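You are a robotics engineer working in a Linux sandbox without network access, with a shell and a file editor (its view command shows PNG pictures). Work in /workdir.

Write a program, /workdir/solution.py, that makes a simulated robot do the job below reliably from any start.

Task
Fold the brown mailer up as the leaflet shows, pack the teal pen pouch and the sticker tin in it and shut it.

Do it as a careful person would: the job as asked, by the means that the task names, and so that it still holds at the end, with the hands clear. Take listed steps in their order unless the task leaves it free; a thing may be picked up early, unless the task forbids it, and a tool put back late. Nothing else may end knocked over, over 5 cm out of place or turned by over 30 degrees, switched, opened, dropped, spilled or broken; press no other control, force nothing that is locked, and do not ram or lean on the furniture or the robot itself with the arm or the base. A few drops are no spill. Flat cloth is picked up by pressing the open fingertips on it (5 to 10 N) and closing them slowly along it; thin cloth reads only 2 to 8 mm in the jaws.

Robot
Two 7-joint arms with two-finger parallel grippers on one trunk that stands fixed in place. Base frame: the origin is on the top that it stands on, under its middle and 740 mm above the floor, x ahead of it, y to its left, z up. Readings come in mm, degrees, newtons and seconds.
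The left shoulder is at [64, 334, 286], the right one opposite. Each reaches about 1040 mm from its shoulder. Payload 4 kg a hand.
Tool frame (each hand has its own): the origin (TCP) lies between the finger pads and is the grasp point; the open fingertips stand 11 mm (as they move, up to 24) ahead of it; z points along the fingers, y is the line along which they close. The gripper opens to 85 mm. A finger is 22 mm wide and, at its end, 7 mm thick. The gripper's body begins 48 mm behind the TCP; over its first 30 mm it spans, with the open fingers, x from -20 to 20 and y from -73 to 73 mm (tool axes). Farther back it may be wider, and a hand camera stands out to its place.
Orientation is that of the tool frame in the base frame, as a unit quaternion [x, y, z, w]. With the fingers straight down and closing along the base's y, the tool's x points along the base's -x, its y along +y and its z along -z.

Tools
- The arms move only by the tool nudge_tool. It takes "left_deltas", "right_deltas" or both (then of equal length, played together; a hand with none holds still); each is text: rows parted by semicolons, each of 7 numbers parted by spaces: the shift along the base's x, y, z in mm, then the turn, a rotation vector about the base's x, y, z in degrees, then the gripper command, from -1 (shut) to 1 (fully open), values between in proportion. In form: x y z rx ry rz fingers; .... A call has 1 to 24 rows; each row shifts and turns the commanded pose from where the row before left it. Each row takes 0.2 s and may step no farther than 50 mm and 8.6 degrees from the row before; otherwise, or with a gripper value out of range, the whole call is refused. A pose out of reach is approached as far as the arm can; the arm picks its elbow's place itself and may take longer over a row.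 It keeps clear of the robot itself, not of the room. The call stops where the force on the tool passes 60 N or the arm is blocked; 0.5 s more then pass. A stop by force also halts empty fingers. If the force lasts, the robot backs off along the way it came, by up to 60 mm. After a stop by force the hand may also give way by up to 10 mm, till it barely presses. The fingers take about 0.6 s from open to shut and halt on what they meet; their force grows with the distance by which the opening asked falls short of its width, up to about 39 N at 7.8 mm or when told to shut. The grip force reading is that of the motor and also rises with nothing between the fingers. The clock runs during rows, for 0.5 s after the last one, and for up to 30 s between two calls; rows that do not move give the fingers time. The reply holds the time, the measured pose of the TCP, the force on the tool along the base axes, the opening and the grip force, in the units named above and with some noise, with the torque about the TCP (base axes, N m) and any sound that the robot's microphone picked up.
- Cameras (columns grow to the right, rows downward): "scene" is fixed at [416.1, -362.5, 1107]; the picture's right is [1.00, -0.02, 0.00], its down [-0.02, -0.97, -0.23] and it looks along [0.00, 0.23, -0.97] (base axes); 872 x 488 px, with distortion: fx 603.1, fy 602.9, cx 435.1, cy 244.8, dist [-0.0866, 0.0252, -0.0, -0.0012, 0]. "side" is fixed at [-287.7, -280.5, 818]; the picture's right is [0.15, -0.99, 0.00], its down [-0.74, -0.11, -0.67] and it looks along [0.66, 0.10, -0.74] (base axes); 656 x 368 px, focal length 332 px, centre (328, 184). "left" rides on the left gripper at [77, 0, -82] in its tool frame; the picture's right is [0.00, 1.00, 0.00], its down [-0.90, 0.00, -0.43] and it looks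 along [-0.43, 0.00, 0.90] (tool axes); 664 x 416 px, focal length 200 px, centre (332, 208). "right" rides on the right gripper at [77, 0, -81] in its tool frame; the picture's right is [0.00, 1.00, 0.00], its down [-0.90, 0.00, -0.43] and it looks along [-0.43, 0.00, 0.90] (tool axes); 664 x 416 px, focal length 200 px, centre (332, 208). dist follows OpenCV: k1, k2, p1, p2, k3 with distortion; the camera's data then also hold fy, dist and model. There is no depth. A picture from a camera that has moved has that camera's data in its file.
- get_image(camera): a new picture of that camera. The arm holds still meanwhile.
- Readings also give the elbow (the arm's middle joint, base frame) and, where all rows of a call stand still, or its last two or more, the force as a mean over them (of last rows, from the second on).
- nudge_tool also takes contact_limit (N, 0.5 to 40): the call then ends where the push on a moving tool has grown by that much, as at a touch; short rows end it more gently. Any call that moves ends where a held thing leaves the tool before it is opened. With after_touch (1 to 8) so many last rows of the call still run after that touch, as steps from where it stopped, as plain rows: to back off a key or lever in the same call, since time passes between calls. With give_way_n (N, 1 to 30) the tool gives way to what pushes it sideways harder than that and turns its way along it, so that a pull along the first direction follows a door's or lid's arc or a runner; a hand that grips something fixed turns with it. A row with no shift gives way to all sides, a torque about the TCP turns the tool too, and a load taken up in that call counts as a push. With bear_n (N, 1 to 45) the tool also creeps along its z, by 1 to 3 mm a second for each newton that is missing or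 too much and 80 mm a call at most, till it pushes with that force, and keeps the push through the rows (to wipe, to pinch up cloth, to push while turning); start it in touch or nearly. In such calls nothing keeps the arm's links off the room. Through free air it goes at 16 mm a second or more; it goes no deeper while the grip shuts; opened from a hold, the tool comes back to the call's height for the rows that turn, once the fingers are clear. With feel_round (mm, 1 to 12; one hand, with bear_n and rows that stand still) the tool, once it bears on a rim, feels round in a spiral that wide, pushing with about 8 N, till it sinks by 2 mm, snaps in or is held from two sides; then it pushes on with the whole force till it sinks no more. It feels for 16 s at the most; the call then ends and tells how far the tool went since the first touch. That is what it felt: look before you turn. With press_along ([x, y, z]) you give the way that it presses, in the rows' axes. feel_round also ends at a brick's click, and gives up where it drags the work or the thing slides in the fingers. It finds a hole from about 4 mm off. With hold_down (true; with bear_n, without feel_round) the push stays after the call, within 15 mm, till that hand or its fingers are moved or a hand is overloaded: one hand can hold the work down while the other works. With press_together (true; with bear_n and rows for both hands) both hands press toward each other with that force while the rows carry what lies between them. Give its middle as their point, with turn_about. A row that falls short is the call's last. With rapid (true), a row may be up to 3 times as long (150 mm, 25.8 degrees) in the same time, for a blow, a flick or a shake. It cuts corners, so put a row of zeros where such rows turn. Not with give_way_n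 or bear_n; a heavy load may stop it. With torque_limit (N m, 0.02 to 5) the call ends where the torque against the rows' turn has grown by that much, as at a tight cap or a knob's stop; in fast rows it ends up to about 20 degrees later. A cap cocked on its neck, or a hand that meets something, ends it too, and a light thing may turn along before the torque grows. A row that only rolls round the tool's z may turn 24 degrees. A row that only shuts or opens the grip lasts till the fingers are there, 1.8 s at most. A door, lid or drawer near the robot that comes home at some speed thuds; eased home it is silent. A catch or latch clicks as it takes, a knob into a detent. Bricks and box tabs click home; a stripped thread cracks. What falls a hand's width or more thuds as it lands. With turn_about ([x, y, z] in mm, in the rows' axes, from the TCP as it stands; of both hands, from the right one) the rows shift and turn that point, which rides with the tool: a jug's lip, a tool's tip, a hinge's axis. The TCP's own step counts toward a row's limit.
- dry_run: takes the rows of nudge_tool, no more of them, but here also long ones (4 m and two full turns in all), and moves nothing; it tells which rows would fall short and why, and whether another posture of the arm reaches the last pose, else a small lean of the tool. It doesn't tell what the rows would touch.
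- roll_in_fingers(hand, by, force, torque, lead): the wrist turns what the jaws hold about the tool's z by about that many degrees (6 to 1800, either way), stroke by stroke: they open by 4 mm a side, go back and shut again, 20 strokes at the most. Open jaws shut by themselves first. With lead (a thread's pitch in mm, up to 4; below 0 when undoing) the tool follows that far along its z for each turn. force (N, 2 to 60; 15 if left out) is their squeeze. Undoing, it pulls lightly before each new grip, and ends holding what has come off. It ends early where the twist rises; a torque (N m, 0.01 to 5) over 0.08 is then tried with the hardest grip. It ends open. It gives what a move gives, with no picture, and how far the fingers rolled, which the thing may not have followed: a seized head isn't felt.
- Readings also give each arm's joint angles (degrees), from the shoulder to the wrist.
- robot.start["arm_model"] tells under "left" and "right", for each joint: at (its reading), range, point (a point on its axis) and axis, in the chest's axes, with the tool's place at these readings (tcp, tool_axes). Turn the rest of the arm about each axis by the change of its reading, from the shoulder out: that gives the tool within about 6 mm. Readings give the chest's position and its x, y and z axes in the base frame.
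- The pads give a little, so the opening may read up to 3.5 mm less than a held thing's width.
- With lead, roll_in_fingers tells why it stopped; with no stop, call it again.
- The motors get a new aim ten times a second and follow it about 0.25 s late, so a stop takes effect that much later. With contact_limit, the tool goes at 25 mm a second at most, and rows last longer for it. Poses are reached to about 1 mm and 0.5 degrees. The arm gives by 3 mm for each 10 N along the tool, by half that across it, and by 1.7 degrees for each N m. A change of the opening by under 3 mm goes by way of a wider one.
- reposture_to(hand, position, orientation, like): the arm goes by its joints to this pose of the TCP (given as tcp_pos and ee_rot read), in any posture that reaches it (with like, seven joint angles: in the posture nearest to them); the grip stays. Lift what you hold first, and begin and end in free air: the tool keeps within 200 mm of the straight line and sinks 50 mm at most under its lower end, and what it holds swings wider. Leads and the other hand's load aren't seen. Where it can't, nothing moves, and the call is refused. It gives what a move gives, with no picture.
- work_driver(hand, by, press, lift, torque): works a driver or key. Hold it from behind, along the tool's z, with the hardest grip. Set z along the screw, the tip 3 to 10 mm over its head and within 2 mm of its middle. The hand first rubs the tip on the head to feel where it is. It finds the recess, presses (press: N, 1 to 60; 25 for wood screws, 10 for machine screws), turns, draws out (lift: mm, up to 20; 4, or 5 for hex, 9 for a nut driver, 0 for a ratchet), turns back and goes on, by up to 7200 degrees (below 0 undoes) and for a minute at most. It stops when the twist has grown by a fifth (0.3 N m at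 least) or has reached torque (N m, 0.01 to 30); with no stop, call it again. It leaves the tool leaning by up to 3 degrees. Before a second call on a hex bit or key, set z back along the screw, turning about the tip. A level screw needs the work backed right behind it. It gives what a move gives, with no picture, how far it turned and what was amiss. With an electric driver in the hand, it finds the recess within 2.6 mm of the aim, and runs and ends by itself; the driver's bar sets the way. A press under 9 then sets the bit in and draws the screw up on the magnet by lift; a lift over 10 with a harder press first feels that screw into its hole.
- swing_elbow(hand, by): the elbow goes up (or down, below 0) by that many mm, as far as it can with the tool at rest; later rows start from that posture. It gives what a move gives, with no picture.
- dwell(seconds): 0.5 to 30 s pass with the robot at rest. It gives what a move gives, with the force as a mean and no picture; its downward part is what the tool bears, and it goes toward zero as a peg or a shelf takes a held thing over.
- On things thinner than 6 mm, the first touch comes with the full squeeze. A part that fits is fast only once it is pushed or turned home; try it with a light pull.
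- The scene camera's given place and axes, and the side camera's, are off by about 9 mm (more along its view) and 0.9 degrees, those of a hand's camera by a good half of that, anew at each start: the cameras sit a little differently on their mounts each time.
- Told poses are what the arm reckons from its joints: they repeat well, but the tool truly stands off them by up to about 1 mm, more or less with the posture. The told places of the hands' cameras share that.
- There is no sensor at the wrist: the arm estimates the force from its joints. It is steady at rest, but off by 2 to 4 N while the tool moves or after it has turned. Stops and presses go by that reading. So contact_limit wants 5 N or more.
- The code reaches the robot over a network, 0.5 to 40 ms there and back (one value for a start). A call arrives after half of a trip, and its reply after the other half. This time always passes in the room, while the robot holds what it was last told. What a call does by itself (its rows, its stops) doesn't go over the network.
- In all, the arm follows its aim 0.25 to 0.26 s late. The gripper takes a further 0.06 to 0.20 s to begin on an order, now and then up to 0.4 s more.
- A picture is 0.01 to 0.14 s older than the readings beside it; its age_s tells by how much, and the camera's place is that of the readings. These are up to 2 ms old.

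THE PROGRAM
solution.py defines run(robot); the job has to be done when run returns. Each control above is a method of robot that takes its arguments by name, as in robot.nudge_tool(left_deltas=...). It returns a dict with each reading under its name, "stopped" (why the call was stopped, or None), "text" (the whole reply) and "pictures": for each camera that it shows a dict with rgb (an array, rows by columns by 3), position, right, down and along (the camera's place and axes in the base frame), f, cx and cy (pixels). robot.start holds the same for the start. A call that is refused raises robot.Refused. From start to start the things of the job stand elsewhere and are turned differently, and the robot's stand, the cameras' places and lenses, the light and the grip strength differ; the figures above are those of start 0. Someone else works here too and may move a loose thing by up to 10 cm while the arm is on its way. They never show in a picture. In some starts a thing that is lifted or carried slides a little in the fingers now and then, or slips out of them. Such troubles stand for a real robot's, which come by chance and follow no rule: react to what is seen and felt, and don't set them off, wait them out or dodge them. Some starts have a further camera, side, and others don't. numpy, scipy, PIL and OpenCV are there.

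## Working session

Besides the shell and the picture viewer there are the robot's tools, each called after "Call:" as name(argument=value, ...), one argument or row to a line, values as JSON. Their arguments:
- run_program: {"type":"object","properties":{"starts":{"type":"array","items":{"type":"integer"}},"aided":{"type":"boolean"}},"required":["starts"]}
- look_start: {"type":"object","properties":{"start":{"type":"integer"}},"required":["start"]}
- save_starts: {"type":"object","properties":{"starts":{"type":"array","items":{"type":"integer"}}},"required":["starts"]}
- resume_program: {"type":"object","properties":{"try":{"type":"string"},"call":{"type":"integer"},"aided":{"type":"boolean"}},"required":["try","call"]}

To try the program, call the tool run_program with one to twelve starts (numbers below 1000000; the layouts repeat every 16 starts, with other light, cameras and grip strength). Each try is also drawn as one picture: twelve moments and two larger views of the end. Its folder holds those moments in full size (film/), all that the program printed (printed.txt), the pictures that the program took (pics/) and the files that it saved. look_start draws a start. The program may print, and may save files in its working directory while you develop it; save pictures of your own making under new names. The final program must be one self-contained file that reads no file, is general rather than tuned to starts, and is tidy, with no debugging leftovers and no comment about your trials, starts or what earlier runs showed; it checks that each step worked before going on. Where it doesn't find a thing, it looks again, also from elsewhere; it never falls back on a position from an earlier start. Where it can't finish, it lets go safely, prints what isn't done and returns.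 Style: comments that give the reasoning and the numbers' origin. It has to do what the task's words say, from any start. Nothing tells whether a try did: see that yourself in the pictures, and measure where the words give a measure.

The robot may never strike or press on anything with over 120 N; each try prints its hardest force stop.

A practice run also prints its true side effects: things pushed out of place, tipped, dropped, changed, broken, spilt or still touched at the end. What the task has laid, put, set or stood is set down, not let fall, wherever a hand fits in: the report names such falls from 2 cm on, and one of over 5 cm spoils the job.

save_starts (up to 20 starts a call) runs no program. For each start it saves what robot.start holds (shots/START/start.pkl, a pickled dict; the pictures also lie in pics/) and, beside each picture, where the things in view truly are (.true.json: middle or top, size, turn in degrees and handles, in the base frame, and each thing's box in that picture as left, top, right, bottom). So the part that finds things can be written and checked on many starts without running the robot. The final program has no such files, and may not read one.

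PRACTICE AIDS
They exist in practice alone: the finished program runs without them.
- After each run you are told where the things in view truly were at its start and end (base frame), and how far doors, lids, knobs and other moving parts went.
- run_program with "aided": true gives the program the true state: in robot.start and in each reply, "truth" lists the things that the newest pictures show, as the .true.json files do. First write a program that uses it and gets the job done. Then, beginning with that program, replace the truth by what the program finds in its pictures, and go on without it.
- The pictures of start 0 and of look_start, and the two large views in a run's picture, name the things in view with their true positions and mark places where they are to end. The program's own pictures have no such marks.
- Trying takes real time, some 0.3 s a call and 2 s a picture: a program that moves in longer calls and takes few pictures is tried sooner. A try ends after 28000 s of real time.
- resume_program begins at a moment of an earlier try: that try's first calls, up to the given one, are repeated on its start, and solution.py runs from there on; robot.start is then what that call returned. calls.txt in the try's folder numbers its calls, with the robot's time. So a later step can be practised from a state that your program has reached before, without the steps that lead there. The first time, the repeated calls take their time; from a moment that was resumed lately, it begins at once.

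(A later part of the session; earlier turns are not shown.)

```bash
cd /workdir && cat src/70_job.py
```

```text
# ---------------------------------------------------------------------------- the job

# Places where the box may be worked: in reach of both arms, with its lid towards the robot.
PLACES = grid(np.arange(180, 561, 12), np.arange(-300, 301, 20), np.arange(40, 141, 10))
SLIDE_COST = 0.25  # what moving the box counts against a strained arm (see `squeeze`)
TRIES = 4
OVERVIEWS = [{side: tip(x, side * y, 390, cam=0, w=85) for side in SIDES} for x, y in ((380, 260), (420, 90))]


def apart(a, b):
    """How far two places are from each other; a degree moves a box's corner by about 2 mm."""
    return norm((a - b)[..., :2]) + 2 * abs(wrap((a - b)[..., 2]))


def box_holds(folds):
    """Ways to take hold of the box to slide it, each {side: (pose before, pose holding)}."""
    if folds["front"] > 70:
        grips = [tip(u, -WALL_V, 35, cam=cam, tilt=tilt)
                 for u in (-30, 30) for cam in (0, 180) for tilt in (-20, 0, 20)]
        return [{side: (grip.jaws(34), grip)} for side in SIDES for grip in grips]

    def clamp(spot, out, facing, lean):
        """Shut fingers that press 2.5 mm (5 N) into the edge at `spot`, leaning along it."""
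        R = rot(out, lean) @ tool_axes(-Z, facing * out)
        return tuple(Pose(spot + (PAD + gap) * out + abs(lean) / 15 * Z, R, 0).drawn(tip_length(0))
                     for gap in (7, -2.5))

    # The flat blank offers nothing to pinch, so two hands clamp it between opposite edges.
    edges = [(vec(u, v, 0), vec(-u, v, 0)) for u, v in ((EAR_END, -80), (EAR_END, 80), (SIDE_END, 0))]
    edges += [(vec(s * u, back, 0), vec(s * u, front, 0))
              for s in SIDES for u, back, front in ((45, 286, -RIM_V), (195, 52.7, -52.7))]
    return [{side: clamp(a, unit(a - b), facing_a, lean_a), -side: clamp(b, unit(b - a), facing_b, lean_b)}
            for a, b in edges for side in SIDES
            for facing_a, facing_b, lean_a, lean_b in grid(SIDES, SIDES, (-20, 0, 20), (-20, 0, 20))
            if norm(a - b) > 200 or facing_a == facing_b == 1]  # no camera fits between near hands


def grasps(thing, shifts, leans):
    """Grasps across a thing, in its own frame. The fingers cover its upper half."""
    return [tip(0, shift, thing.height / 2 + 2 * abs(sin(lean)), lean=lean, w=thing.width)
            for shift, lean in grid(shifts, leans)]


class Job:
    """Knows where everything is and lends the stages its hands and eyes."""

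    def __init__(self, robot):
        self.robot, self.arms = robot, Arms(robot)
        self.mounts, self.colours = Mounts(), {}
        self.room = self.place = None
        self.folds, self.locked = dict(FLAT), set()
        self.things, self.packed = {}, {}
        self.todo = list(STAGES)
        self.rehearsals, self.costs = {}, {}

    # ------------------------------------------------------------------------ looking

    def robot_balls(self):
        return np.vstack([TRUNK, *map(self.arms.balls, SIDES)])

    def views_of(self, pictures, robot_balls):
        views = [View(camera, pictures[camera], robot_balls, self.colours.get(camera))
                 for camera in CAMERAS]
        self.colours = {view.camera: view.table_colour for view in views}
        self.mounts.apply(views)
        return views

    def look(self):
        pictures = {camera: self.robot.get_image(camera=camera)["pictures"][camera] for camera in CAMERAS}
        return self.views_of(pictures, self.robot_balls())

    def survey(self):
        """Look over the table from high up; the start's pictures fill in what the arms hide."""
        at_start = self.robot_balls()

        def high(side):
            out = (self.arms.aim[side].p - SHOULDER[side])[:2]
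            return self.arms.aim[side]._replace(p=vec(*SHOULDER[side][:2] + out * min(1, 520 / norm(out)), 380))

        self.arms.move({side: [high(side)] for side in SIDES})
        for side in sorted(SIDES, key=lambda s: s * self.arms.aim[s].p[1]):
            self.arms.reposture(side, OVERVIEWS[0][side])
        views = self.look() + self.views_of(self.robot.start["pictures"], at_start)
        place, score = find_blank(views)
        self.place, _ = fit_box(views, place, FLAT, (), self.mounts, (8, 6, 4, 3, 2, 1.4, 1, 1))
        self.room = Room(views)
        for thing in (POUCH, TIN):
            self.things[thing], score = thing.find(views, vec(300, 0), 900, allowed=self.free_table)

    def free_table(self, points):
        return (self.room.on_table(points) > 0) & (self.room.gap(points + 10 * Z) > 35)

    def measure(self, unsure=(), guesses=({},), reach=120):
        """Update the box's place and creases from new pictures; the best of `guesses` counts."""
        views, found = self.look(), []
        fixed = sum(map(side_creases, self.locked), [])
        for folds in ({**self.folds, **guess} for guess in guesses):
            free = [name for name in NAMES if name in unsure or abs(folds[name]) > 4 and name not in fixed]
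            found.append(track_box(views, self.place, folds, free, unsure, reach))
        place, folds, share = max(found, key=lambda state: state[2])
        if share < 0.45:
            raise Trouble("the box does not look as it should")
        self.place, self.folds = place, folds

    def find(self, thing):
        """Find a thing on the table near where it was, or else anywhere, looking from high up."""
        place, score = thing.find(self.look(), self.things[thing], 130, allowed=self.free_table)
        for overview in OVERVIEWS:
            if score < 0.3:
                self.go(overview)
                place, score = thing.find(self.look(), vec(300, 0), 900, allowed=self.free_table)
        if score < 0.3:
            raise Trouble(f"the {thing.name} is nowhere to be seen")
        self.things[thing] = place
        return place

    # ------------------------------------------------------------------------ getting about

    def clutter(self, but=None):
        """Balls that cover the box and the things on the table."""
        edges = placed(box_edges(self.folds)[::2], self.place)
        balls = [np.c_[edges, np.full(len(edges), 4)]]
        for thing, place in self.things.items():
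            if thing is not but:
                balls.append(np.c_[placed(thing.balls()[:, :3], place), thing.balls()[:, 3]])
        return np.vstack(balls)

    def travel(self, side, goal, held=None, grasp=None):
        """Take a hand through free air to a pose in the base frame."""
        self.arms.sync(side)
        load = None
        if held:
            load = np.c_[(held.balls()[:, :3] - grasp.p) @ grasp.R, held.balls()[:, 3]]
        others = np.vstack([self.clutter(held), self.arms.balls(-side)])
        self.arms.move({side: self.room.route(side, self.arms.aim[side], goal, others, load)})
        self.arms.raise_elbow(side)

    def make_way(self, side, poses, wanted):
        """Move an arm aside unless it is `wanted` clear of the other one at all these poses."""
        needed = np.vstack([arm_balls(-side, pose) for pose in poses])

        def gap(balls):
            return least_gap(balls[:, :3], balls[:, 3], needed)

        def cost(pose):
            return (self.room.strain(side, *hand_shape(pose)) + 3 * squeeze(gap(arm_balls(side, pose)), 60)
                    + norm(hand_shape(pose)[0] - hand_shape(self.arms.aim[side])[0]).max() / 1000)

        if gap(self.arms.balls(side)) < wanted:
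            spots = [tip(*SHOULDER[side][:2] + far * vec(cos(a), sin(a)), 260, cam=a, w=40)
                     for far, a in grid((320, 420), np.arange(-120, 121, 15))]
            self.travel(side, min(spots, key=cost))

    def go(self, goals):
        """Take one or both hands to poses in the base frame, the one whose goal is free first."""
        def gap(side):
            balls = arm_balls(side, goals[side])
            return least_gap(balls[:, :3], balls[:, 3], self.arms.balls(-side))

        first, *second = sorted(goals, key=gap, reverse=True)
        if second:
            self.make_way(-first, [goals[first]], 5)
        for side in (first, *second):
            self.travel(side, goals[side])

    # ------------------------------------------------------------------------ for the stages

    def reach(self, poses):
        """Go to poses near the box and look again, since it may have been moved meanwhile."""
        before = self.place
        self.go({side: pose.at(before) for side, pose in poses.items()})
        self.measure()
        if apart(self.place, before) > 20:
            raise Trouble("the box is not where it was")

    def move(self, paths, step=40, turn=8):
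        self.arms.move({side: [pose.at(self.place) for pose in poses] for side, poses in paths.items()},
                       step, turn)

    def press(self, side, pose, depth):
        """Come down on `pose` and aim `depth` below it; the arm presses with about 3 N a mm."""
        height = max(12, self.arms.aim[side].p[2] - pose.p[2])
        self.move({side: [pose.raised(height), pose.raised(12)]})
        self.move({side: [pose.raised(-depth)]}, step=4)

    def pinch(self, poses, opening):
        self.move({side: [pose.jaws(opening)] for side, pose in poses.items()})
        self.move({side: [pose.jaws(0)] for side, pose in poses.items()})
        if not all(1.2 < self.arms.read(side, "width") < 13 for side in poses):
            raise Trouble("the fingers missed the card")

    def let_go(self, sides, distance=70):
        self.arms.sync(*sides)
        opened = {side: self.arms.aim[side].jaws(min(85, self.arms.pose(side).w + 24)) for side in sides}
        self.arms.move({side: [pose] for side, pose in opened.items()})
        self.arms.move({side: [pose.drawn(distance)] for side, pose in opened.items()})

    def wait(self, seconds):
        self.arms.wait(seconds)

    def listen(self):
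        """The number of clicks heard since the last time."""
        clicks, self.arms.clicks = self.arms.clicks, 0
        return clicks

    def overhangs(self, pose):
        return self.room.on_table(pose.at(self.place).p) < -30

    def expect(self, folds):
        self.folds.update(folds)

    # ------------------------------------------------------------------------ pouch and tin

    def best_transfer(self, thing, options, targets, base, penalty=0):
        """The cost, hand, grasp and target of the easiest way to take a thing to a target."""
        sources = self.things[thing] + grid([0], [0], np.arange(0, 360, thing.symmetry))
        clutter = self.clutter(thing)
        clutter = clutter[clutter[:, 2] > 5]
        found = []
        for grasp in options:
            centres, radii = hand_shape(grasp.jaws(thing.width + 20))
            crowding = squeeze(least_gap(placed(centres, sources), radii, clutter), 15) if len(clutter) else 0
            awkward = (1 + grasp.R[2, 2]) + abs(grasp.p[1]) / 200
            for side in SIDES:
                across = max(0, -side * sources[0, 1]) / 1500
                take = self.room.strain(side, placed(centres, sources), radii) + crowding + across
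                put = self.room.strain_at(side, grasp.raised(base), targets) + penalty
                found.append((take.min() + put.min() + awkward, side, grasp, sources[take.argmin()],
                              targets[put.argmin()]))
        return min(found, key=lambda option: option[0])

    def transfer(self, thing, side, grasp, source, target, base):
        """Pick a thing up and set it down at `target`, on the table or `base` high in the box."""
        over_source = grasp.jaws(thing.width + 20).raised(70)
        over_target = grasp.raised(85 if base else 15)
        self.make_way(-side, [over_source.at(source + k * (target - source)) for k in np.linspace(0, 1, 5)]
                      + [grasp.at(source), grasp.at(target)], 25)
        self.travel(side, over_source.at(source))
        seen = self.find(thing)
        seen[2] -= thing.symmetry * round((seen[2] - source[2]) / thing.symmetry)
        if apart(seen, source) > 25:
            raise Trouble(f"the {thing.name} is not where it was")
        self.arms.move({side: [over_source.at(seen), over_source.raised(-70).at(seen)]}, step=20)
        self.arms.move({side: [grasp.jaws(0).at(seen)]})
        self.arms.move({side: [grasp.jaws(0).raised(15).at(seen)]}, step=8)
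        self.check_held(thing, side)
        # Over the box the hand keeps to the front, away from the lid, until it is nearly in.
        aside = vec(*25 * rot(Z, self.place[2])[:2, 1], 0) * (base > 0)
        self.travel(side, over_target.jaws(0).at(target - aside), thing, grasp)
        self.check_held(thing, side)
        self.look()
        down = [grasp.raised(66).at(target - 0.6 * aside), grasp.raised(40).at(target)] if base else []
        self.arms.move({side: [pose.jaws(0) for pose in down + [grasp.raised(base - 0.5).at(target)]]}, step=8)
        self.check_held(thing, side)
        released = grasp.jaws(thing.width + 5)
        self.arms.move({side: [released.raised(base).at(target)]})
        self.arms.move({side: [released.raised(base + 30).at(target), released.raised(70).at(target),
                               released.raised(90).at(target - aside)]}, step=15)
        self.things[thing] = target

    def check_held(self, thing, side):
        if abs(self.arms.read(side, "width") - thing.width) > 7:
            raise Trouble(f"the {thing.name} is not in the fingers")

    def best_parking(self, thing, keep_clear):
        """Like `best_transfer`, to a handy spot on the table that is clear of these balls."""
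        spots = grid(np.arange(150, 700, 35), np.arange(-750, 751, 35), np.arange(0, 360, 30))
        spots = spots[self.room.on_table(spots) > 50]
        spots = spots[norm((spots - self.things[thing])[:, :2]) < 450]
        others = np.vstack([keep_clear, self.clutter(thing)])
        centres, radius = placed(thing.balls()[:, :3], spots), thing.width / 2
        gap = np.min([(norm(centres[..., :2] - ball[:2]) - ball[3]).min(-1) for ball in others], 0)
        handy = np.min([self.room.strain_at(side, tip(0, 0, 8, cam=cam, w=70), spots)
                        for side in SIDES for cam in (90, -90)], 0)
        penalty = (3 * squeeze(gap - radius - 10, 30) + squeeze(self.room.gap(centres).min(-1) - radius, 40)
                   + squeeze(self.room.on_table(centres).min(-1) - radius, 40) + 2 * handy
                   + norm((spots - self.things[thing])[:, :2]) / 1000)
        best = np.argsort(penalty)[:600]
        room = (thing.length - thing.width) * 0.42
        return self.best_transfer(thing, grasps(thing, np.unique([-room, 0, room]), range(-45, 31, 15)),
                                  spots[best], 0, penalty[best])

    def pack(self, thing, base, turns):
        """Set a thing down in the middle of the box; by way of a handier spot if need be."""
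        targets = np.array([(*placed([2 * Y], self.place)[0, :2], self.place[2] + turn) for turn in turns])
        options = grasps(thing, [0], thing.leans)
        cost, *how = self.best_transfer(thing, options, targets, base)
        if cost > 0.7:
            self.transfer(thing, *self.best_parking(thing, np.zeros((0, 4)))[1:], 0)
            cost, *how = self.best_transfer(thing, options, targets, base)
        self.transfer(thing, *how, base)
        self.packed[thing] = self.things.pop(thing)

    # ------------------------------------------------------------------------ the box's place

    def rehearse(self):
        folds = FLAT
        for stage in STAGES:
            for side in stage.sides:
                rehearsal = self.rehearsals[stage, side] = Rehearsal(stage, side, folds)
                self.costs[stage, side] = rehearsal.cost(self.room, PLACES)
            folds = rehearsal.folds

    def plan(self):
        """The leading hand and the place for each stage still to do, with the least strain and
        the least sliding in all. The box's present place is the last candidate."""
        costs = [np.array([np.r_[self.costs[stage, side],
                                 self.rehearsals[stage, side].cost(self.room, self.place[None])]
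                           for side in stage.sides]) for stage in self.todo]
        # Only places that are among the best for some run of stages are worth comparing.
        sums = np.cumsum([0 * costs[0][0]] + [cost.min(0) for cost in costs], 0)
        worthy = np.unique([np.r_[np.argsort(sums[last] - sums[first])[:30], len(PLACES)]
                            for last in range(len(sums)) for first in range(last)])
        places = np.vstack([PLACES, self.place])[worthy]
        distance = apart(places[:, None], places)
        choices, ahead = [], 0
        for stage, cost in zip(self.todo[::-1], costs[::-1]):
            slide = 1e6 if stage is STAGES[-1] else SLIDE_COST  # a half shut box offers no hold
            total = slide * (distance > 0) + distance / 2000 + cost[:, worthy].min(0) + ahead
            choices.insert(0, total.argmin(1))
            ahead = total.min(1)
        plan, here = [], -1
        for stage, cost, choice in zip(self.todo, costs, choices):
            here = choice[here]
            plan.append((stage, stage.sides[cost[:, worthy[here]].argmin()], places[here]))
        return plan

    def slide(self, goal):
        """Slide the box to a place, taking a new hold whenever the last one runs out of room."""
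        for _ in range(6):
            if apart(self.place, goal) < 8:
                return
            path = self.room.slide_path(thinned(box_edges(self.folds)), self.place, goal)

            def extent(hold):
                cost = sum(self.room.strain_at(side, poses[1], path) for side, poses in hold.items())
                if len(hold) == 2:
                    cost += crossing({side: poses[1] for side, poses in hold.items()}, path)
                cost = np.maximum.accumulate(cost)
                worth = np.arange(len(path)) / len(path) - cost + 0.3 * (np.arange(len(path)) == len(path) - 1)
                worth[0] = -np.inf
                return worth.max(), worth.argmax()

            hold = max(box_holds(self.folds), key=extent)
            path = path[:extent(hold)[1] + 1]
            self.make_way_for(hold, path)
            self.reach({side: before.raised(70) for side, (before, _) in hold.items()})
            self.move({side: [before.raised(70), before.raised(10), before] for side, (before, _) in hold.items()})
            self.move({side: [holding] for side, (_, holding) in hold.items()}, step=3)
            self.arms.move({side: [holding.at(place) for place in path[1:]] for side, (_, holding) in hold.items()})
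            self.place = path[-1]
            self.move({side: [before] for side, (before, _) in hold.items()}, step=5)
            self.move({side: [before.raised(90)] for side, (before, _) in hold.items()})
            self.measure()
        raise Trouble("the box does not slide to its place")

    def make_way_for(self, hold, path):
        if len(hold) == 1:
            (side, poses), = hold.items()
            self.make_way(-side, [poses[0].at(place) for place in path[::-3]] + [poses[0].at(path[0])], 25)

    def prepare(self):
        """Clear the room that the work will take and slide the box to the next stage's place.
        Returns the hand that leads in that stage."""
        plan = self.plan()
        _, side, goal = plan[0]
        card = thinned(box_edges(self.folds))
        swept = [np.c_[placed(card, place), np.full(len(card), 30)]
                 for place in self.room.slide_path(card, self.place, goal)[1::3] if apart(self.place, goal) >= 8]
        for stage, lead, place in plan:
            balls = self.rehearsals[stage, lead].footprint()
            swept.append(np.c_[placed(balls[:, :3], place), balls[:, 3]])
        swept = np.unique(np.round(np.vstack(swept) / (8, 8, 1000, 8)) * 8, axis=0)
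        for thing, place in list(self.things.items()):
            if least_gap(placed(thing.balls()[:, :3], place), thing.width / 2, swept) < 8:
                self.transfer(thing, *self.best_parking(thing, swept)[1:], 0)
        self.slide(goal)
        return side

    def recover(self, stage):
        """Let go, step back and see what state the box is in."""
        self.let_go(SIDES)
        self.go(OVERVIEWS[0])
        guesses = [{}]
        if stage.work is raise_back_wall and not self.locked:
            guesses = [{"floor": angle, "back": angle} for angle in (0, 20, 42)]
        self.measure(stage.creases, guesses, 160)

    def work(self):
        self.survey()
        self.rehearse()
        while self.todo:
            stage = self.todo[0]
            for _ in range(TRIES):
                if stage.done(self, stage):
                    break
                try:
                    stage.work(self, self.prepare())
                    self.measure(stage.creases)
                except Trouble as trouble:
                    print(f"{stage.name}: {trouble}")
                    self.recover(stage)
            if not stage.done(self, stage):
                raise Trouble(f"could not {stage.name}")
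            self.todo.pop(0)


def run(robot):
    job = Job(robot)
    try:
        job.work()
    except (Trouble, robot.Refused) as trouble:
        print(f"Stopped: {trouble}. Not done: {', '.join(stage.name for stage in job.todo)}.")
```

```bash
cd /workdir && cat src/40_vision.py src/45_track.py
```

```text
# ---------------------------------------------------------------------------- seeing

CAMERAS = ("scene", "left", "right")


def ball_chain(start, end, radius):
    """Balls (x, y, z, radius) that cover a rod."""
    count = int(norm(end - start) / radius) + 2
    return np.c_[np.linspace(start, end, count), np.full(count, radius)]


# The robot's own fixed parts: the arms' columns, the trunk's foot, its bracket and its pole.
TRUNK = np.vstack([ball_chain(SHOULDER[s] * (1, 1, 0), SHOULDER[s], 50) for s in SIDES]
                  + [ball_chain(vec(0, 0, 50), vec(0, 0, 110), 46),
                     ball_chain(vec(-40, 0, 130), vec(-80, 0, 130), 36),
                     ball_chain(vec(0, 0, 130), vec(0, 0, 900), 22)])


class View:
    """One picture with its camera, and which of its pixels are not hidden by the robot.

    Card and table top differ little in brightness, but card is redder. `red` is a mix of the
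    log colour ratios in which the wood's grain cancels; it is 0 for the table, about 1 for
    flat card, up to 4 for card in shade and more for the floor. `warm` is 1 for the table and
    near 0 for anything grey."""

    def __init__(self, camera, picture, robot_balls, table_colour=None):
        self.camera = camera
        self.told = np.array(picture["position"], float)
        self.axes = np.array([picture[k] for k in ("right", "down", "along")], float)
        self.focal = vec(picture["f"], picture.get("fy", picture["f"]))
        self.centre = vec(picture["cx"], picture["cy"])
        self.dist = np.array(picture.get("dist", np.zeros(5)), float)
        self.error = np.zeros(6)  # how the camera sits off its told pose: shift, then turn

        logs = np.log(cv2.GaussianBlur(np.float32(picture["rgb"]), (0, 0), 0.7) + 4)
        red_green, green_blue = logs[..., 0] - logs[..., 1], logs[..., 1] - logs[..., 2]
        red = 32 * red_green - 13 * green_blue
        self.light = logs[..., 1]
        self.free = self.not_behind(robot_balls)
        if table_colour is None:  # most of what is light and yellowish is table top
            wood = (self.free > 0.5) & (abs(green_blue - 0.29) < 0.13) & (abs(red - 1) < 3)
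            wood &= self.light > 4.3
            table_colour = [np.percentile(c[wood] if wood.any() else c, 40)
                            for c in (red, green_blue, self.light)]
        self.table_colour = table_colour
        self.red = red - table_colour[0]
        self.warm = 1 + (green_blue - table_colour[1]) / 0.24
        self.light = self.light - table_colour[2]

    def not_behind(self, balls):
        height, width = self.light.shape
        pixels = grid(np.arange(1.5, height, 4), np.arange(1.5, width, 4))[:, ::-1]
        flat = cv2.undistortPoints(((pixels - self.centre) / self.focal)[:, None], np.eye(3),
                                   self.dist)[:, 0]
        rays = unit(np.c_[flat, np.ones(len(flat))]) @ self.axes
        to_ball, radius = balls[:, :3] - self.told, balls[:, 3] + 3
        tangent = norm(to_ball) ** 2 - radius ** 2
        hit = rays @ to_ball[tangent > 0].T > np.sqrt(tangent[tangent > 0])
        return cv2.resize(np.float32(~hit.any(1)).reshape(-1, len(np.arange(1.5, width, 4))),
                          (width, height))

    @property
    def position(self):
        return self.told + self.error[:3] @ self.axes

    def project(self, points):
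        """Pixels of points in the base frame; far outside the picture if behind the camera."""
        seen = (points - self.position) @ (self.axes.T @ rot(self.error[3:], norm(self.error[3:])))
        flat = np.clip(seen[..., :2] / np.maximum(seen[..., 2:], 1e-3), -3, 3)
        if self.dist.any():
            k1, k2, p1, p2, k3 = self.dist
            r2 = np.minimum(norm(flat)[..., None] ** 2, 2.5)
            skew = vec(p2, p1)
            flat = flat * (1 + r2 * (k1 + r2 * (k2 + r2 * k3)) + 2 * (flat @ skew)[..., None])
            flat += r2 * skew
        return flat * self.focal + self.centre

    @staticmethod
    def sample(image, pixels):
        return ndimage.map_coordinates(image, np.moveaxis(pixels[..., ::-1], -1, 0), order=1)

    def wood(self):
        """Table top or flat card."""
        return (abs(self.warm - 1.1) < 0.65) & (abs(self.red - 0.3) < 1.7)

    def card(self):
        return self.wood() * np.clip(self.red + 0.1, 0, 1)

    def floor(self):
        return (self.warm > 1.9) | (self.red > 3)

    def paper(self):
        return (self.warm < 0.6) * np.clip((self.light + 0.8) / 0.7, 0, 1)

    def teal(self):
        return self.red < -8

    def tin(self):
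        """Grey, and better still black: the tin's rim and its label."""
        return (self.warm < 0.6) * (self.red > -8) * np.clip(0.4 - self.light, 0.2, 1)


def evidence_map(views, evidence, xs, ys, z):
    """The mean of evidence(view), over the views that see them, for a level grid of points."""
    points = grid(xs, ys, [z])
    total, seen = 0, 0.3
    for view in views:
        pixels = view.project(points)
        free = view.sample(view.free, pixels)
        total = total + free * view.sample(np.float32(evidence(view)), pixels)
        seen = seen + free
    return np.float32(total / seen).reshape(len(xs), len(ys))


def locate(views, is_thing, inside, outside, middle, reach, cell, yaws, allowed=None):
    """The place (x, y, yaw) within `reach` of `middle` where the points `inside` look most like
    a thing and the points `outside` least, and how well they do (1 at best, 0 by chance)."""
    points = np.vstack([inside, outside])
    weights = np.r_[np.full(len(inside), 0.5 / len(inside)),
                    np.full(len(outside), -0.5 / len(outside))]
    xs, ys = (np.arange(m - reach, m + reach, cell) for m in middle[:2])
    maps = {z: evidence_map(views, lambda view: 2.0 * is_thing(view) - 1, xs, ys, z)
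            for z in np.unique(points[:, 2])}
    half = int(norm(points[:, :2]).max() / cell) + 2
    mask = allowed(grid(xs, ys, [0])).reshape(len(xs), len(ys)) if allowed else True
    best = -2, None
    for yaw in yaws:
        cells = np.round(placed(points, (0, 0, yaw))[:, :2] / cell).astype(int) + half
        score = 0
        for z, level in maps.items():
            kernel = np.zeros((2 * half + 1, 2 * half + 1), np.float32)
            np.add.at(kernel, tuple(cells[points[:, 2] == z].T), weights[points[:, 2] == z])
            score = score + cv2.filter2D(level, -1, kernel, borderType=cv2.BORDER_CONSTANT)
        score = np.where(mask, cv2.GaussianBlur(score, (0, 0), 1), -1)
        i, j = np.unravel_index(score.argmax(), score.shape)
        if score[i, j] > best[0]:
            best = score[i, j], vec(xs[i], ys[j], yaw)
    return best[::-1]


def find_blank(views):
    """Roughly where the flat blank lies: card inside its outline, none in a band around it."""
    points = grid(np.arange(-270, 271, 6), np.arange(-150, 296, 6), [HALF_CARD])
    column, row = (points[:, :2].astype(int) + 300).T
    gap = ndimage.distance_transform_edt(LABELS < 0)[row, column]
    return locate(views, View.card, points[gap == 0], points[(gap > 4) & (gap < 30)],
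                  (350, 0), 850, 5, np.arange(-180, 180, 3))


# The leaflet's stand: half its size, where its face meets the table, and how far back the
# face goes for each mm of height.
LEAFLET_HALF, LEAFLET_FRONT, LEAFLET_SLOPE = vec(210, 97, 133), -90, 0.51


def find_leaflet(views, on_table):
    """Where the leaflet stands: white along the border of its face and not just beyond."""
    def face(across, heights):
        across, height = grid(across, heights).T
        return np.c_[across, LEAFLET_FRONT + LEAFLET_SLOPE * height, np.maximum(height, 10)]

    across, heights = np.arange(-195, 196, 15), (10, 70, 130, 190, 255)
    inside = np.vstack([face(across, (10, 255)), face((-198, -185, 185, 198), heights)])
    outside = np.vstack([face(across, (-40, 285)), face((-240, -225, 225, 240), heights)])
    return locate(views, View.paper, inside, outside, (200, 0), 900, 8, np.arange(-180, 180, 4),
                  lambda points: on_table(points) > 110)


def find_table(views):
    """The table's four edges as (outward direction, distance from the origin, is it a wall).
    The top is the rectangle that holds the most wood and the least else. An edge counts as a
    wall unless the floor shows right behind it."""
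    steps = np.arange(-1300, 1300, 8)
    points = grid(steps, steps)
    wood = evidence_map(views, lambda v: 1.5 * v.wood() - 0.5 - 4 * v.floor(),
                        steps, steps, 0).ravel()
    floor = evidence_map(views, lambda v: v.floor() - 0.4, steps, steps, 0).ravel()
    wood /= 1 + (norm(points) / 800) ** 4  # far off, doors and shelves pass for wood
    points, wood, floor = points[wood != 0], wood[wood != 0], floor[wood != 0]

    def rectangle(angle):
        outward = np.array([(cos(angle + 90 * k), sin(angle + 90 * k)) for k in range(4)])
        distance, limit, wall = outward @ points.T, np.full(4, 300.0), [True] * 4
        for k in (0, 2, 1, 3) * 2:
            lane = (distance[k - 1] < limit[k - 1]) & (distance[k - 3] < limit[k - 3])
            lane &= distance[k] >= 0
            limit[k] = np.bincount(distance[k, lane].astype(int), wood[lane], 1).cumsum().argmax() + 4
            wall[k] = floor[lane & (abs(distance[k] - limit[k] - 90) < 70)].sum() <= 0
        return wood[(distance.T < limit).all(1)].sum(), list(zip(outward, limit, wall))

    rough = max(range(-45, 45, 5), key=lambda angle: rectangle(angle)[0])
    return max(map(rectangle, range(rough - 3, rough + 4)), key=lambda found: found[0])[1]


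class Thing(namedtuple("Thing", "name width length corner height looks yaws symmetry leans")):
    """A flat thing with rounded corners. In its own frame x runs across it and y along it."""

    def outline(self, grow, z):
        """Points around it, `grow` outside its rim."""
        core = vec(self.width, self.length, 0) / 2 - self.corner * vec(1, 1, 0)
        angles = np.arange(5, 360, 10)
        outward = np.c_[cos(angles), sin(angles), 0 * angles]
        radius = self.corner + grow
        flanks = grid((-core[0] - radius, core[0] + radius), np.arange(-core[1], core[1], 6), [0])
        return np.vstack([np.sign(outward) * core + radius * outward, flanks]) + z * Z

    def balls(self):
        """Balls (x, y, z, radius) that cover it."""
        end = (self.length - self.width) / 2 * Y
        return ball_chain(self.height / 2 * Z - end, self.height / 2 * Z + end, self.width / 2)

    def find(self, views, middle, reach, base=0, yaws=None, allowed=None):
        """Its place and score (see `locate`), if it lies at the height `base`."""
        top = base + self.height - 2
        inside = np.vstack([self.outline(grow, top) for grow in (-2, -5, -8, -11)])
        outside = np.vstack([self.outline(grow, top) for grow in (3, 6, 10, 14)])
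        yaws = self.yaws if yaws is None else yaws
        place, _ = locate(views, self.looks, inside, outside, middle, reach + self.length, 4,
                          yaws, lambda points: (norm(points[:, :2] - middle[:2]) < reach)
                          & (allowed(points) if allowed else True))
        return locate(views, self.looks, inside, outside, place, self.length / 2 + 30, 1,
                      place[2] + (np.arange(-5, 6) if len(self.yaws) > 1 else vec(0)))


POUCH = Thing("pen pouch", 52, 135, 18, 22, View.teal, range(0, 180, 6), 180, (-12, 0, 12))
TIN = Thing("sticker tin", 50, 50, 25, 17, View.tin, range(1), 10, (0, 12, 25))


# ---------------------------------------------------------------------------- measuring the box

EDGE_IS_CREASE = EDGE_NEXT == np.array(
    [NAMES.index(panel.parent) if panel.parent else -2 for panel in PANELS.values()])[EDGE_PANEL]
EDGE_IS_CUT = ~EDGE_IS_CREASE & np.array(
    [beyond < 0 or PANELS[NAMES[beyond]].parent != NAMES[own]
     for own, beyond in zip(EDGE_PANEL, EDGE_NEXT)])


def carried_by(name):
    """The numbers of a panel and of all that hang on it."""
    children = [child for child in NAMES if PANELS[child].parent == name]
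    return sum(map(carried_by, children), [NAMES.index(name)])


class Outline:
    """The edges of the box that a view should show: where, and which way is out of the card."""

    def __init__(self, view, place, folds, panels=None):
        R, t = panel_frames(folds)
        bent = np.array([abs(folds[name]) > 25 for name in NAMES])[EDGE_PANEL]
        wanted = EDGE_IS_CUT | EDGE_IS_CREASE & bent
        index = np.flatnonzero(wanted if panels is None else wanted & np.isin(EDGE_PANEL, panels))
        own, points = EDGE_PANEL[index], box_edges(folds)[index]
        camera = local(view.position, place)
        outward, face = np.einsum("nij,nj->ni", R[own], EDGE_OUT[index]), R[own, :, 2]
        across = unit(np.cross(np.cross(face, outward), points - camera))
        across *= np.sign((across * outward).sum(1))[:, None]
        # Of the two corners of a cut edge, the outer one in the picture bounds the card.
        corner = HALF_CARD * face * np.sign((face * across).sum(1))[:, None]
        points = points + corner

        # Follow each line of sight in each panel's flat frame to see whether the panel is in it.
        start = np.einsum("pji,pj->pi", R, camera - t)[:, None]
        sight = (points + across - camera) @ R
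        part = (HALF_CARD - start[..., 2]) / (sight[..., 2] + 1e-9)
        numbers = np.arange(len(NAMES))[:, None]
        hidden = (panel_at(start + part[..., None] * sight) == numbers) & (numbers != own)
        hidden &= (part > 0) & (part < 1 - 4 / norm(sight))

        pixels = view.project(placed(points, place))
        shown = ~hidden.any(0) & (view.sample(view.free, pixels) > 0.99)
        self.view, self.index, self.corner = view, index[shown], corner[shown]
        self.pixels = pixels[shown]
        self.normal = unit(view.project(placed(points + across, place)) - pixels)[shown]
        along = view.project(placed(points + np.cross(face, outward), place)) - pixels
        self.along = unit(along[shown])
        self.normal = unit(self.normal - self.along * (self.normal * self.along).sum(1)[:, None])
        # Creases are rounded, and edges seen end on fill few pixels: both count for less.
        self.weight = np.where(EDGE_IS_CUT[self.index], 1, 0.5) * np.minimum(norm(along[shown]) * 2, 1)

    def offsets(self, edges, place):
        """How many pixels outward the edges move if the box or the camera is changed."""
        pixels = self.view.project(placed(edges[self.index] + self.corner, place))
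        return ((pixels - self.pixels) * self.normal).sum(1)

    def match(self, sigma):
        """For each edge, the offset of the nearest step in the picture that has card on its
        inner side, and how well (0 to 1) that step agrees within about `sigma` pixels."""
        view = self.view
        steps = np.arange(-np.ceil(2.5 * sigma) - 4, np.ceil(2.5 * sigma) + 5)
        pixels = (self.pixels[:, None, None] + steps[:, None, None] * self.normal[:, None, None]
                  + vec(-3, -1.5, 0, 1.5, 3)[:, None] * self.along[:, None, None])
        red, light, free = (view.sample(c, pixels).mean(2) for c in (view.red, view.light, view.free))
        red_step, light_step = (3.4 * ndimage.gaussian_filter1d(c, 0.8, order=1, mode="nearest")
                                for c in (red, light))
        # Colour is noisy in the dark; the wood's grain stays under a step of 0.2 in brightness.
        strength = np.hypot(red_step * np.exp(np.minimum(light, 0)), light_step / 0.3)
        before, peak, after = strength[:, 2:-4], strength[:, 3:-3], strength[:, 4:-2]
        tallest = ndimage.maximum_filter1d(strength, 5)[:, 3:-3]
        where = steps[3:-3] + np.clip((after - before) / (4 * peak - 2 * (before + after) + 1e-6), -1, 1)
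        vote = (peak >= tallest) * np.clip(2.5 * peak - 0.75, 0, 1) * (free[:, :-6] * free[:, 6:] > 0.9)
        vote *= np.clip(2 * np.maximum(red[:, 1:-5], red[:, 2:-4]), 0, 1)
        vote *= np.exp(-0.5 * (where / sigma) ** 2)
        best = np.arange(len(vote)), vote.argmax(1)
        return where[best], vote[best]


def agreement(views, place, folds, panels=None, sigma=1.5):
    """How many of the expected edges the pictures bear out, and how many are expected."""
    outlines = [Outline(view, place, folds, panels) for view in views]
    return (sum(outline.match(sigma)[1] @ outline.weight for outline in outlines),
            sum(outline.weight.sum() for outline in outlines))


class Mounts:
    """How each camera sits off its told pose (see View.error), and how surely that is known.
    The first spreads are those of the robot's description; the flat blank is the test chart."""

    def __init__(self):
        self.errors = np.zeros(6 * len(CAMERAS))
        self.certainty = np.diag(np.kron((2, 1, 1), (3, 3, 6, 0.3, 0.3, 0.3)) ** -2.0)

    def apply(self, views):
        for view in views:
            view.error = self.errors.reshape(-1, 6)[CAMERAS.index(view.camera)]


def fit_box(views, place, folds, free=(), mounts=None, sigmas=(4, 3, 2, 1.4, 1, 1)):
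    """Least squares on the edges for the box's place and the creases `free`; `mounts`, if
    given, are improved along with them. The edges are sought ever more narrowly."""
    first = 3 + len(free)
    prior = state = np.r_[place, [folds[name] for name in free], mounts.errors if mounts else []]
    certainty = np.diag(np.r_[20, 20, np.full(len(state) - 2, 6.0)] ** -2)
    if mounts:
        certainty[first:, first:] = mounts.certainty

    def unpack(values):
        if mounts:
            mounts.errors = values[first:]
            mounts.apply(views)
        return values[:3], {**folds, **dict(zip(free, values[3:first]))}

    for sigma in sigmas:
        outlines = [Outline(view, *unpack(state)) for view in views]
        miss, vote = map(np.concatenate, zip(*(outline.match(sigma) for outline in outlines)))
        weight = vote * np.concatenate([outline.weight for outline in outlines])
        slopes = []
        for nudge in 0.1 * np.eye(len(state)):
            nudged_place, nudged_folds = unpack(state + nudge)
            edges = box_edges(nudged_folds)
            slopes.append(np.concatenate([o.offsets(edges, nudged_place) for o in outlines]))
        slopes = np.array(slopes) / 0.1
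        total = slopes * weight @ slopes.T + certainty
        state = state + np.linalg.solve(total, slopes * weight @ miss + certainty @ (prior - state))
    if mounts:
        mounts.certainty = np.linalg.inv(np.linalg.inv(total)[first:, first:])
    return unpack(state)


def scan_crease(views, place, folds, name, angles):
    """The one of `angles` at which the pictures best bear out a panel's edges."""
    def support(angle):
        found, expected = agreement(views, place, {**folds, name: angle}, carried_by(name), 2.5)
        return found - 0.35 * expected - 0.02 * abs(angle - folds[name])

    return float(max(angles, key=support))


def likely_places(views, place, folds, reach, turn, count):
    """A few places within `reach` and `turn` of `place` where the box's edges fall on steps of
    the right direction in the pictures."""
    shifts = np.arange(-reach, reach + 1, 4)
    axes = place[0] + shifts, place[1] + shifts, place[2] + np.arange(-turn, turn + 1, 2)
    places = grid(*axes)
    score = np.zeros(len(places))
    for view in views:
        outline = Outline(view, place, folds)
        slopes = [np.array(np.gradient(cv2.GaussianBlur(c, (0, 0), 1.2))) * 4.2 * scale for c, scale
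                  in ((view.red, np.exp(np.minimum(view.light, 0))), (view.light, 1 / 0.3))]
        direction = np.round(atan2(*outline.normal.T[::-1]) / 30) % 6
        points = box_edges(folds)[outline.index] + outline.corner
        for k in range(6):
            strength = np.hypot(*(sin(30 * k) * down + cos(30 * k) * right for down, right in slopes))
            steps = np.float32(np.clip(2.5 * strength - 1, 0, 1) * np.clip(4 * view.red, 0, 1))
            steps = cv2.GaussianBlur(steps, (0, 0), 1.5) - 0.7 * cv2.GaussianBlur(steps, (0, 0), 10)
            steps *= view.free
            for point, weight in zip(points[direction == k][::2], outline.weight[direction == k][::2]):
                score += weight * view.sample(steps, view.project(placed([point], places)[:, 0]))
    peaks = ndimage.maximum_filter(score.reshape(list(map(len, axes))), 5).ravel() == score
    return places[peaks][np.argsort(-score[peaks])[:count]]


def track_box(views, place, folds, free, unsure, reach):
    """The box's place and creases, and the share of its edges that the pictures bear out (0.6 to
    0.8 if right, under 0.4 by chance). `free` creases are near their given angles, `unsure`
    ones may be anywhere. If the box is not at `place` it is sought within `reach`."""
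    def fitted(start, folds):
        state = fit_box(views, start, folds, free, sigmas=(7, 5, 3.5, 2.5, 1.7, 1.2, 1))
        found, expected = agreement(views, *state)
        return *state, found / (expected + 20)

    best = fitted(place, folds)
    if best[2] < 0.53:
        best = max(best, *(fitted(start, folds) for start in likely_places(views, place, folds, reach, 32, 4)),
                   key=lambda state: state[2])
    place, folds, _ = best
    for name in unsure:
        folds[name] = scan_crease(views, place, folds, name, np.arange(-18, 121, 3))
    return fitted(place, folds) if unsure else best
```

```bash
cd /workdir && cat src/50_plan.py; cat lg; cat ed.py; ./mk h_aided.py
```

```text
# ---------------------------------------------------------------------------- planning

def squeeze(margin, wanted):
    """The cost of a small margin: nothing at `wanted` or more, 1 when none is left."""
    return np.maximum(1 - margin / wanted, 0) ** 3


def least_gap(centres, radii, balls):
    """The least distance from the balls (..., n) to the balls (x, y, z, radius)."""
    gaps = norm(centres[..., None, :] - balls[:, :3]) - balls[:, 3]
    return (gaps.min(-1) - radii).min(-1)


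def thinned(points):
    """The outermost point in each cell of a coarse grid."""
    points = points[np.argsort(-norm(points[:, :2]))]
    cells = np.c_[points[:, :2] // 25, np.digitize(points[:, 2], (4, 40))]
    return points[np.unique(cells, axis=0, return_index=True)[1]]


def arm_line(side, centres):
    """Points along the links of an arm whose hand has these ball centres."""
    wrist = centres[..., -1, :]
    elbow = upright_elbow(side, wrist)
    return np.concatenate([centres[..., -5:-1, :], np.linspace(wrist, elbow, 5, axis=-2),
                           np.linspace(elbow, SHOULDER[side], 6, axis=-2)], -2)


def crossing(poses, places):
    """The cost of the two arms coming near each other, with their hands at {side: pose}."""
    left, right = (arm_line(side, placed(hand_shape(poses[side])[0], places)) for side in SIDES)
    distance = norm(left[:, :, None] - right[:, None])
    distance[:, :5, :5] = np.inf  # the hands' own gap doesn't depend on the place
    return squeeze(distance.min((1, 2)) - 105, 30)


def arm_balls(side, pose):
    """Balls that cover an arm with its hand at `pose` and its elbow up."""
    centres, radii = hand_shape(pose)
    links = arm_line(side, centres)[4:]
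    return np.vstack([np.c_[centres, radii], np.c_[links, np.full(len(links), 55)]])


class Room:
    """What stays put: the table, the walls, the leaflet and the robot's trunk."""

    def __init__(self, views):
        self.edges = find_table(views)
        self.leaflet, _ = find_leaflet(views, self.on_table)

    def on_table(self, points):
        """How far inside the table's edges points are."""
        return np.min([limit - points[..., :2] @ outward for outward, limit, _ in self.edges], 0)

    def wall_gap(self, points):
        return np.min([limit + (0 if wall else 1000) - points[..., :2] @ outward
                       for outward, limit, wall in self.edges], 0)

    def gap(self, points):
        """How far points are from anything that stays put, the table top apart."""
        near = local(points, self.leaflet)
        stand = norm(np.maximum(abs(near - LEAFLET_HALF * Z) - LEAFLET_HALF, 0))
        face = (LEAFLET_FRONT + LEAFLET_SLOPE * near[..., 2] - near[..., 1]) * 0.89
        z = points[..., 2]
        # The trunk's foot hovers: flat card slides under it.
        trunk = norm(points[..., :2]) - np.select([z < 4, z < 200], [-1000, 47], 25)
        columns = [norm(points[..., :2] - SHOULDER[side][:2]) - 47 for side in SIDES]
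        return np.min([self.wall_gap(points), np.maximum(stand, face) - 5, trunk, *columns], 0)

    def strain(self, side, centres, radii):
        """How near an arm is to its limits or to the room (see `squeeze`), for hands given by
        their balls (..., n). The joints' limits are those of the arm model: the elbow keeps
        the wrist 243 from the shoulder, the wrist bends by 117 and rolls by 175. A straight
        wrist is avoided too, since the elbow swings out wide there."""
        wrist = centres[..., -1, :]
        fingers = unit(centres[..., -2, :] - wrist)
        camera = unit(centres[..., 8, :] - centres[..., 9, :])
        forearm = unit(wrist - upright_elbow(side, wrist))
        along = (forearm * fingers).sum(-1)
        bend = atan2(norm(np.cross(forearm, fingers)), along)
        outward = forearm - along[..., None] * fingers
        roll = atan2(norm(np.cross(outward, camera)), (outward * camera).sum(-1))
        reach = norm(wrist - SHOULDER[side])
        links = np.linspace(SHOULDER[side][:2], wrist[..., :2], 10)  # as seen from above
        return (squeeze(reach - 245, 60) + squeeze(730 - reach, 50) + squeeze(117 - bend, 10)
                + squeeze(bend, 20) + squeeze(170 - roll, 30) + squeeze(norm(links).min(0) - 80, 30)
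                + squeeze(norm(links - SHOULDER[-side][:2]).min(0) - 130, 120)
                + squeeze((self.gap(centres) - radii).min(-1), 30))

    def strain_at(self, side, pose, places):
        """`strain` for a pose in the frame of a thing, for each of the thing's places."""
        centres, radii = hand_shape(pose)
        return self.strain(side, placed(centres, places), radii)

    def misfit(self, card, places):
        """The cost of places for the box: `card` must be clear of the room, and the middle
        line of the floor, on which the hands press, well on the table."""
        middle = placed([(-90, 0, 0), (90, 0, 0)], places)
        return (squeeze(self.gap(placed(card, places)).min(-1), 20)
                + squeeze(self.on_table(middle).min(-1) - 20, 40))

    def slide_path(self, card, start, goal):
        """Places, about 12 mm apart, along which the box can slide from start to goal: straight,
        or by way of the best of many places in between."""
        scale = vec(1, 1, 3)  # a degree moves the blank's rim by about 3 mm
        goal = np.r_[goal[:2], start[2] + wrap(goal[2] - start[2])]
        offsets = np.arange(-160, 161, 40)
        vias = (start + goal) / 2 + grid(offsets, offsets, np.arange(-60, 61, 15))
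        parts = np.linspace(0, 1, 11)[1:, None, None]
        ways = np.concatenate([start + parts * (vias - start), vias + parts * (goal - vias)])
        cost = (squeeze(self.gap(placed(card, ways)).min(-1), 15)
                + squeeze(self.on_table(placed([card.mean(0)], ways))[..., 0] - 20, 30)).sum(0)
        via = vias[np.argmin(cost + (norm((vias - start) * scale) + norm((goal - vias) * scale)) / 200)]
        return np.array([start] + [a + part * (b - a) for a, b in ((start, via), (via, goal))
                                   for part in span(0, 1, 12 / (norm((b - a) * scale) + 1))])

    def route(self, side, start, goal, others, load=None):
        """Poses that take a hand through free air from start to goal, clear of the balls `others`.
        Ways over several heights and with several detours are compared. A `load` (balls in
        the tool frame) is also kept low and over the table, in case it slips."""
        def swing(z):
            return rot(np.cross(-Z, z), atan2(norm(z[:2]), -z[2]))

        def yaw(pose):
            """Counted so that the camera never turns past its own shoulder, the last joint's stop."""
            heading = atan2(*(pose.drawn(HAND).p - SHOULDER[side])[1::-1])
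            return heading + wrap(atan2(*(pose.R[:, 0] @ swing(pose.R[:, 2]))[1::-1]) - heading)

        first, last = yaw(start), yaw(goal)
        turning = abs(last - first) + 60 * norm(goal.R[:, 2] - start.R[:, 2])
        parts = span(0, 1, 1 / max(6, turning / 7.5, norm(goal.p - start.p) / 36))
        turns = [swing((1 - k) * start.R[:, 2] + k * goal.R[:, 2]) @ rot(Z, first + k * (last - first))
                 @ tool_axes(-Z, X) for k in parts]
        opening = start.w if load is not None else min(start.w, goal.w)

        def way(height, detour):
            a, b = (pose.raised(max(0, height - pose.p[2])) for pose in (start, goal))
            rise, fall = a.p[2] - start.p[2], b.p[2] - goal.p[2]
            return ([start.raised(z) for z in span(0, rise, 36) if rise]
                    + [Pose(a.p + k * (b.p - a.p) + sin(180 * k) * detour, R, opening)
                       for k, R in zip(parts, turns)]
                    + [goal.raised(z) for z in span(fall, 0, 36)])

        def length(poses):
            return norm(np.diff([pose.p for pose in [start] + poses], axis=0)).sum() / 400

        detours = [0 * X] + [far * (cos(a) * X + sin(a) * Y) for far in (70, 170) for a in range(0, 360, 60)]
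        best = np.inf, None
        for poses in sorted((way(height, detour) for height in (0, 90, 130, 180, 240, 300, 360)
                             for detour in detours), key=length):
            if length(poses) >= best[0]:
                break
            centres, radii = map(np.array, zip(*map(hand_shape, poses)))
            cost = self.strain(side, centres, radii) + 3 * squeeze(least_gap(centres, radii, others), 15)
            cost += squeeze(least_gap(arm_line(side, centres)[:, 5:], 45, others), 15)
            if load is not None:
                carried = np.array([pose.p + load[:, :3] @ pose.R.T for pose in poses])
                cost += squeeze(least_gap(carried, load[:, 3], others) + 10, 15)
                cost += squeeze((self.gap(carried) - load[:, 3]).min(1), 20)
                cost += np.minimum(squeeze(self.on_table(carried).min(1) - 20, 40), 1)
            best = min(best, (length(poses) + cost.sum(), poses), key=lambda found: found[0])
        return best[1]


class Rehearsal:
    """Stands in for the Job while a stage is run dry, and notes the room that it takes."""

    def __init__(self, stage, side, folds):
        self.folds, self.locked = dict(folds), set()
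        self.hands, self.poses, self.pairs = {}, [], []
        self.card = thinned(box_edges(folds))
        stage.work(self, side)

    def move(self, paths, **_):
        for side, poses in paths.items():
            self.hands[side] = poses[-1]
            for pose in poses[::-1]:
                if not any(s == side and norm(hand_shape(pose)[0] - hand_shape(known)[0]).max() < 25
                           for s, known in self.poses):
                    self.poses.append((side, pose))

    def reach(self, poses, *_):
        self.move({side: [pose] for side, pose in poses.items()})
        self.wait()

    pinch = reach

    def press(self, side, pose, _):
        self.move({side: [pose]})

    def let_go(self, sides, distance=70):
        self.move({side: [self.hands[side].drawn(distance)] for side in sides})

    def wait(self, *_):
        self.pairs.append(dict(self.hands))

    pack = wait

    def listen(self):
        return 2

    def overhangs(self, _):
        return False

    def expect(self, folds):
        before = dict(self.folds)
        for part in (0.1, 0.5, 1):
            self.folds.update({name: before[name] + part * (folds[name] - before[name]) for name in folds})
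            self.card = thinned(np.vstack([self.card, box_edges(self.folds)]))

    def cost(self, room, places):
        """The stage's cost for each place of the box; facing the robot squarely is preferred."""
        if len(places) > 500:  # in parts, to save memory
            return np.concatenate([self.cost(room, part) for part in np.array_split(places, 2)])
        cost = room.misfit(self.card, places) + (wrap(places[:, 2] - 90) / 150) ** 2
        fit = cost < 3
        cost[fit] += np.max([room.strain_at(side, pose, places[fit]) for side, pose in self.poses]
                            + [crossing(pair, places[fit]) for pair in self.pairs], 0)
        return np.where(fit, cost, 1000)

    def footprint(self):
        """Balls for all that comes low enough to touch a thing lying on the table."""
        hands = [np.column_stack(hand_shape(pose)) for _, pose in self.poses]
        balls = np.vstack([np.c_[self.card, np.zeros(len(self.card))], *hands])
        return balls[balls[:, 2] - balls[:, 3] < 40]


#!/bin/bash
# lg RUN START [pattern|a,b] : overview or call range
f=$(ls -d /workdir/runs/*$1_start$2)/log.txt
if [ -z "$3" ]; then grep -E "^[A-Z=]|\|" $f | cut -c1-${W:-200}; else awk -v a=$3 -v b=$4 '$1+0>0{n=$1+0} n>=a&&n<=b' $f | cut -c1-${W:-230}; fi
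import glob
def sub(a,b,n=1):
    hits=[f for f in sorted(glob.glob('/workdir/src/*.py')) if a in open(f).read()]
    c=sum(open(f).read().count(a) for f in hits)
    assert c==n or (n==0 and c),(c,a[:70])
    for f in hits: s=open(f).read(); open(f,'w').write(s.replace(a,b))
def redef(name,new,cls=None):
    "replace (or delete) a top-level def/class, or a method of cls"
    import ast
    for f in sorted(glob.glob('/workdir/src/*.py')):
        s=open(f).read(); body=ast.parse(s).body
        if cls: body=[m for c in body if getattr(c,'name',0)==cls for m in c.body]
        for n in body:
            if getattr(n,'name',0)==name:
                L=s.split('\n'); a=min([n.lineno]+[d.lineno for d in n.decorator_list])-1; b=n.end_lineno
                if not new.strip(): b+=1 if cls else 2
                open(f,'w').write('\n'.join(L[:a]+(new.strip('\n').split('\n') if new.strip() else [])+L[b:])); return
    raise KeyError(name)
```

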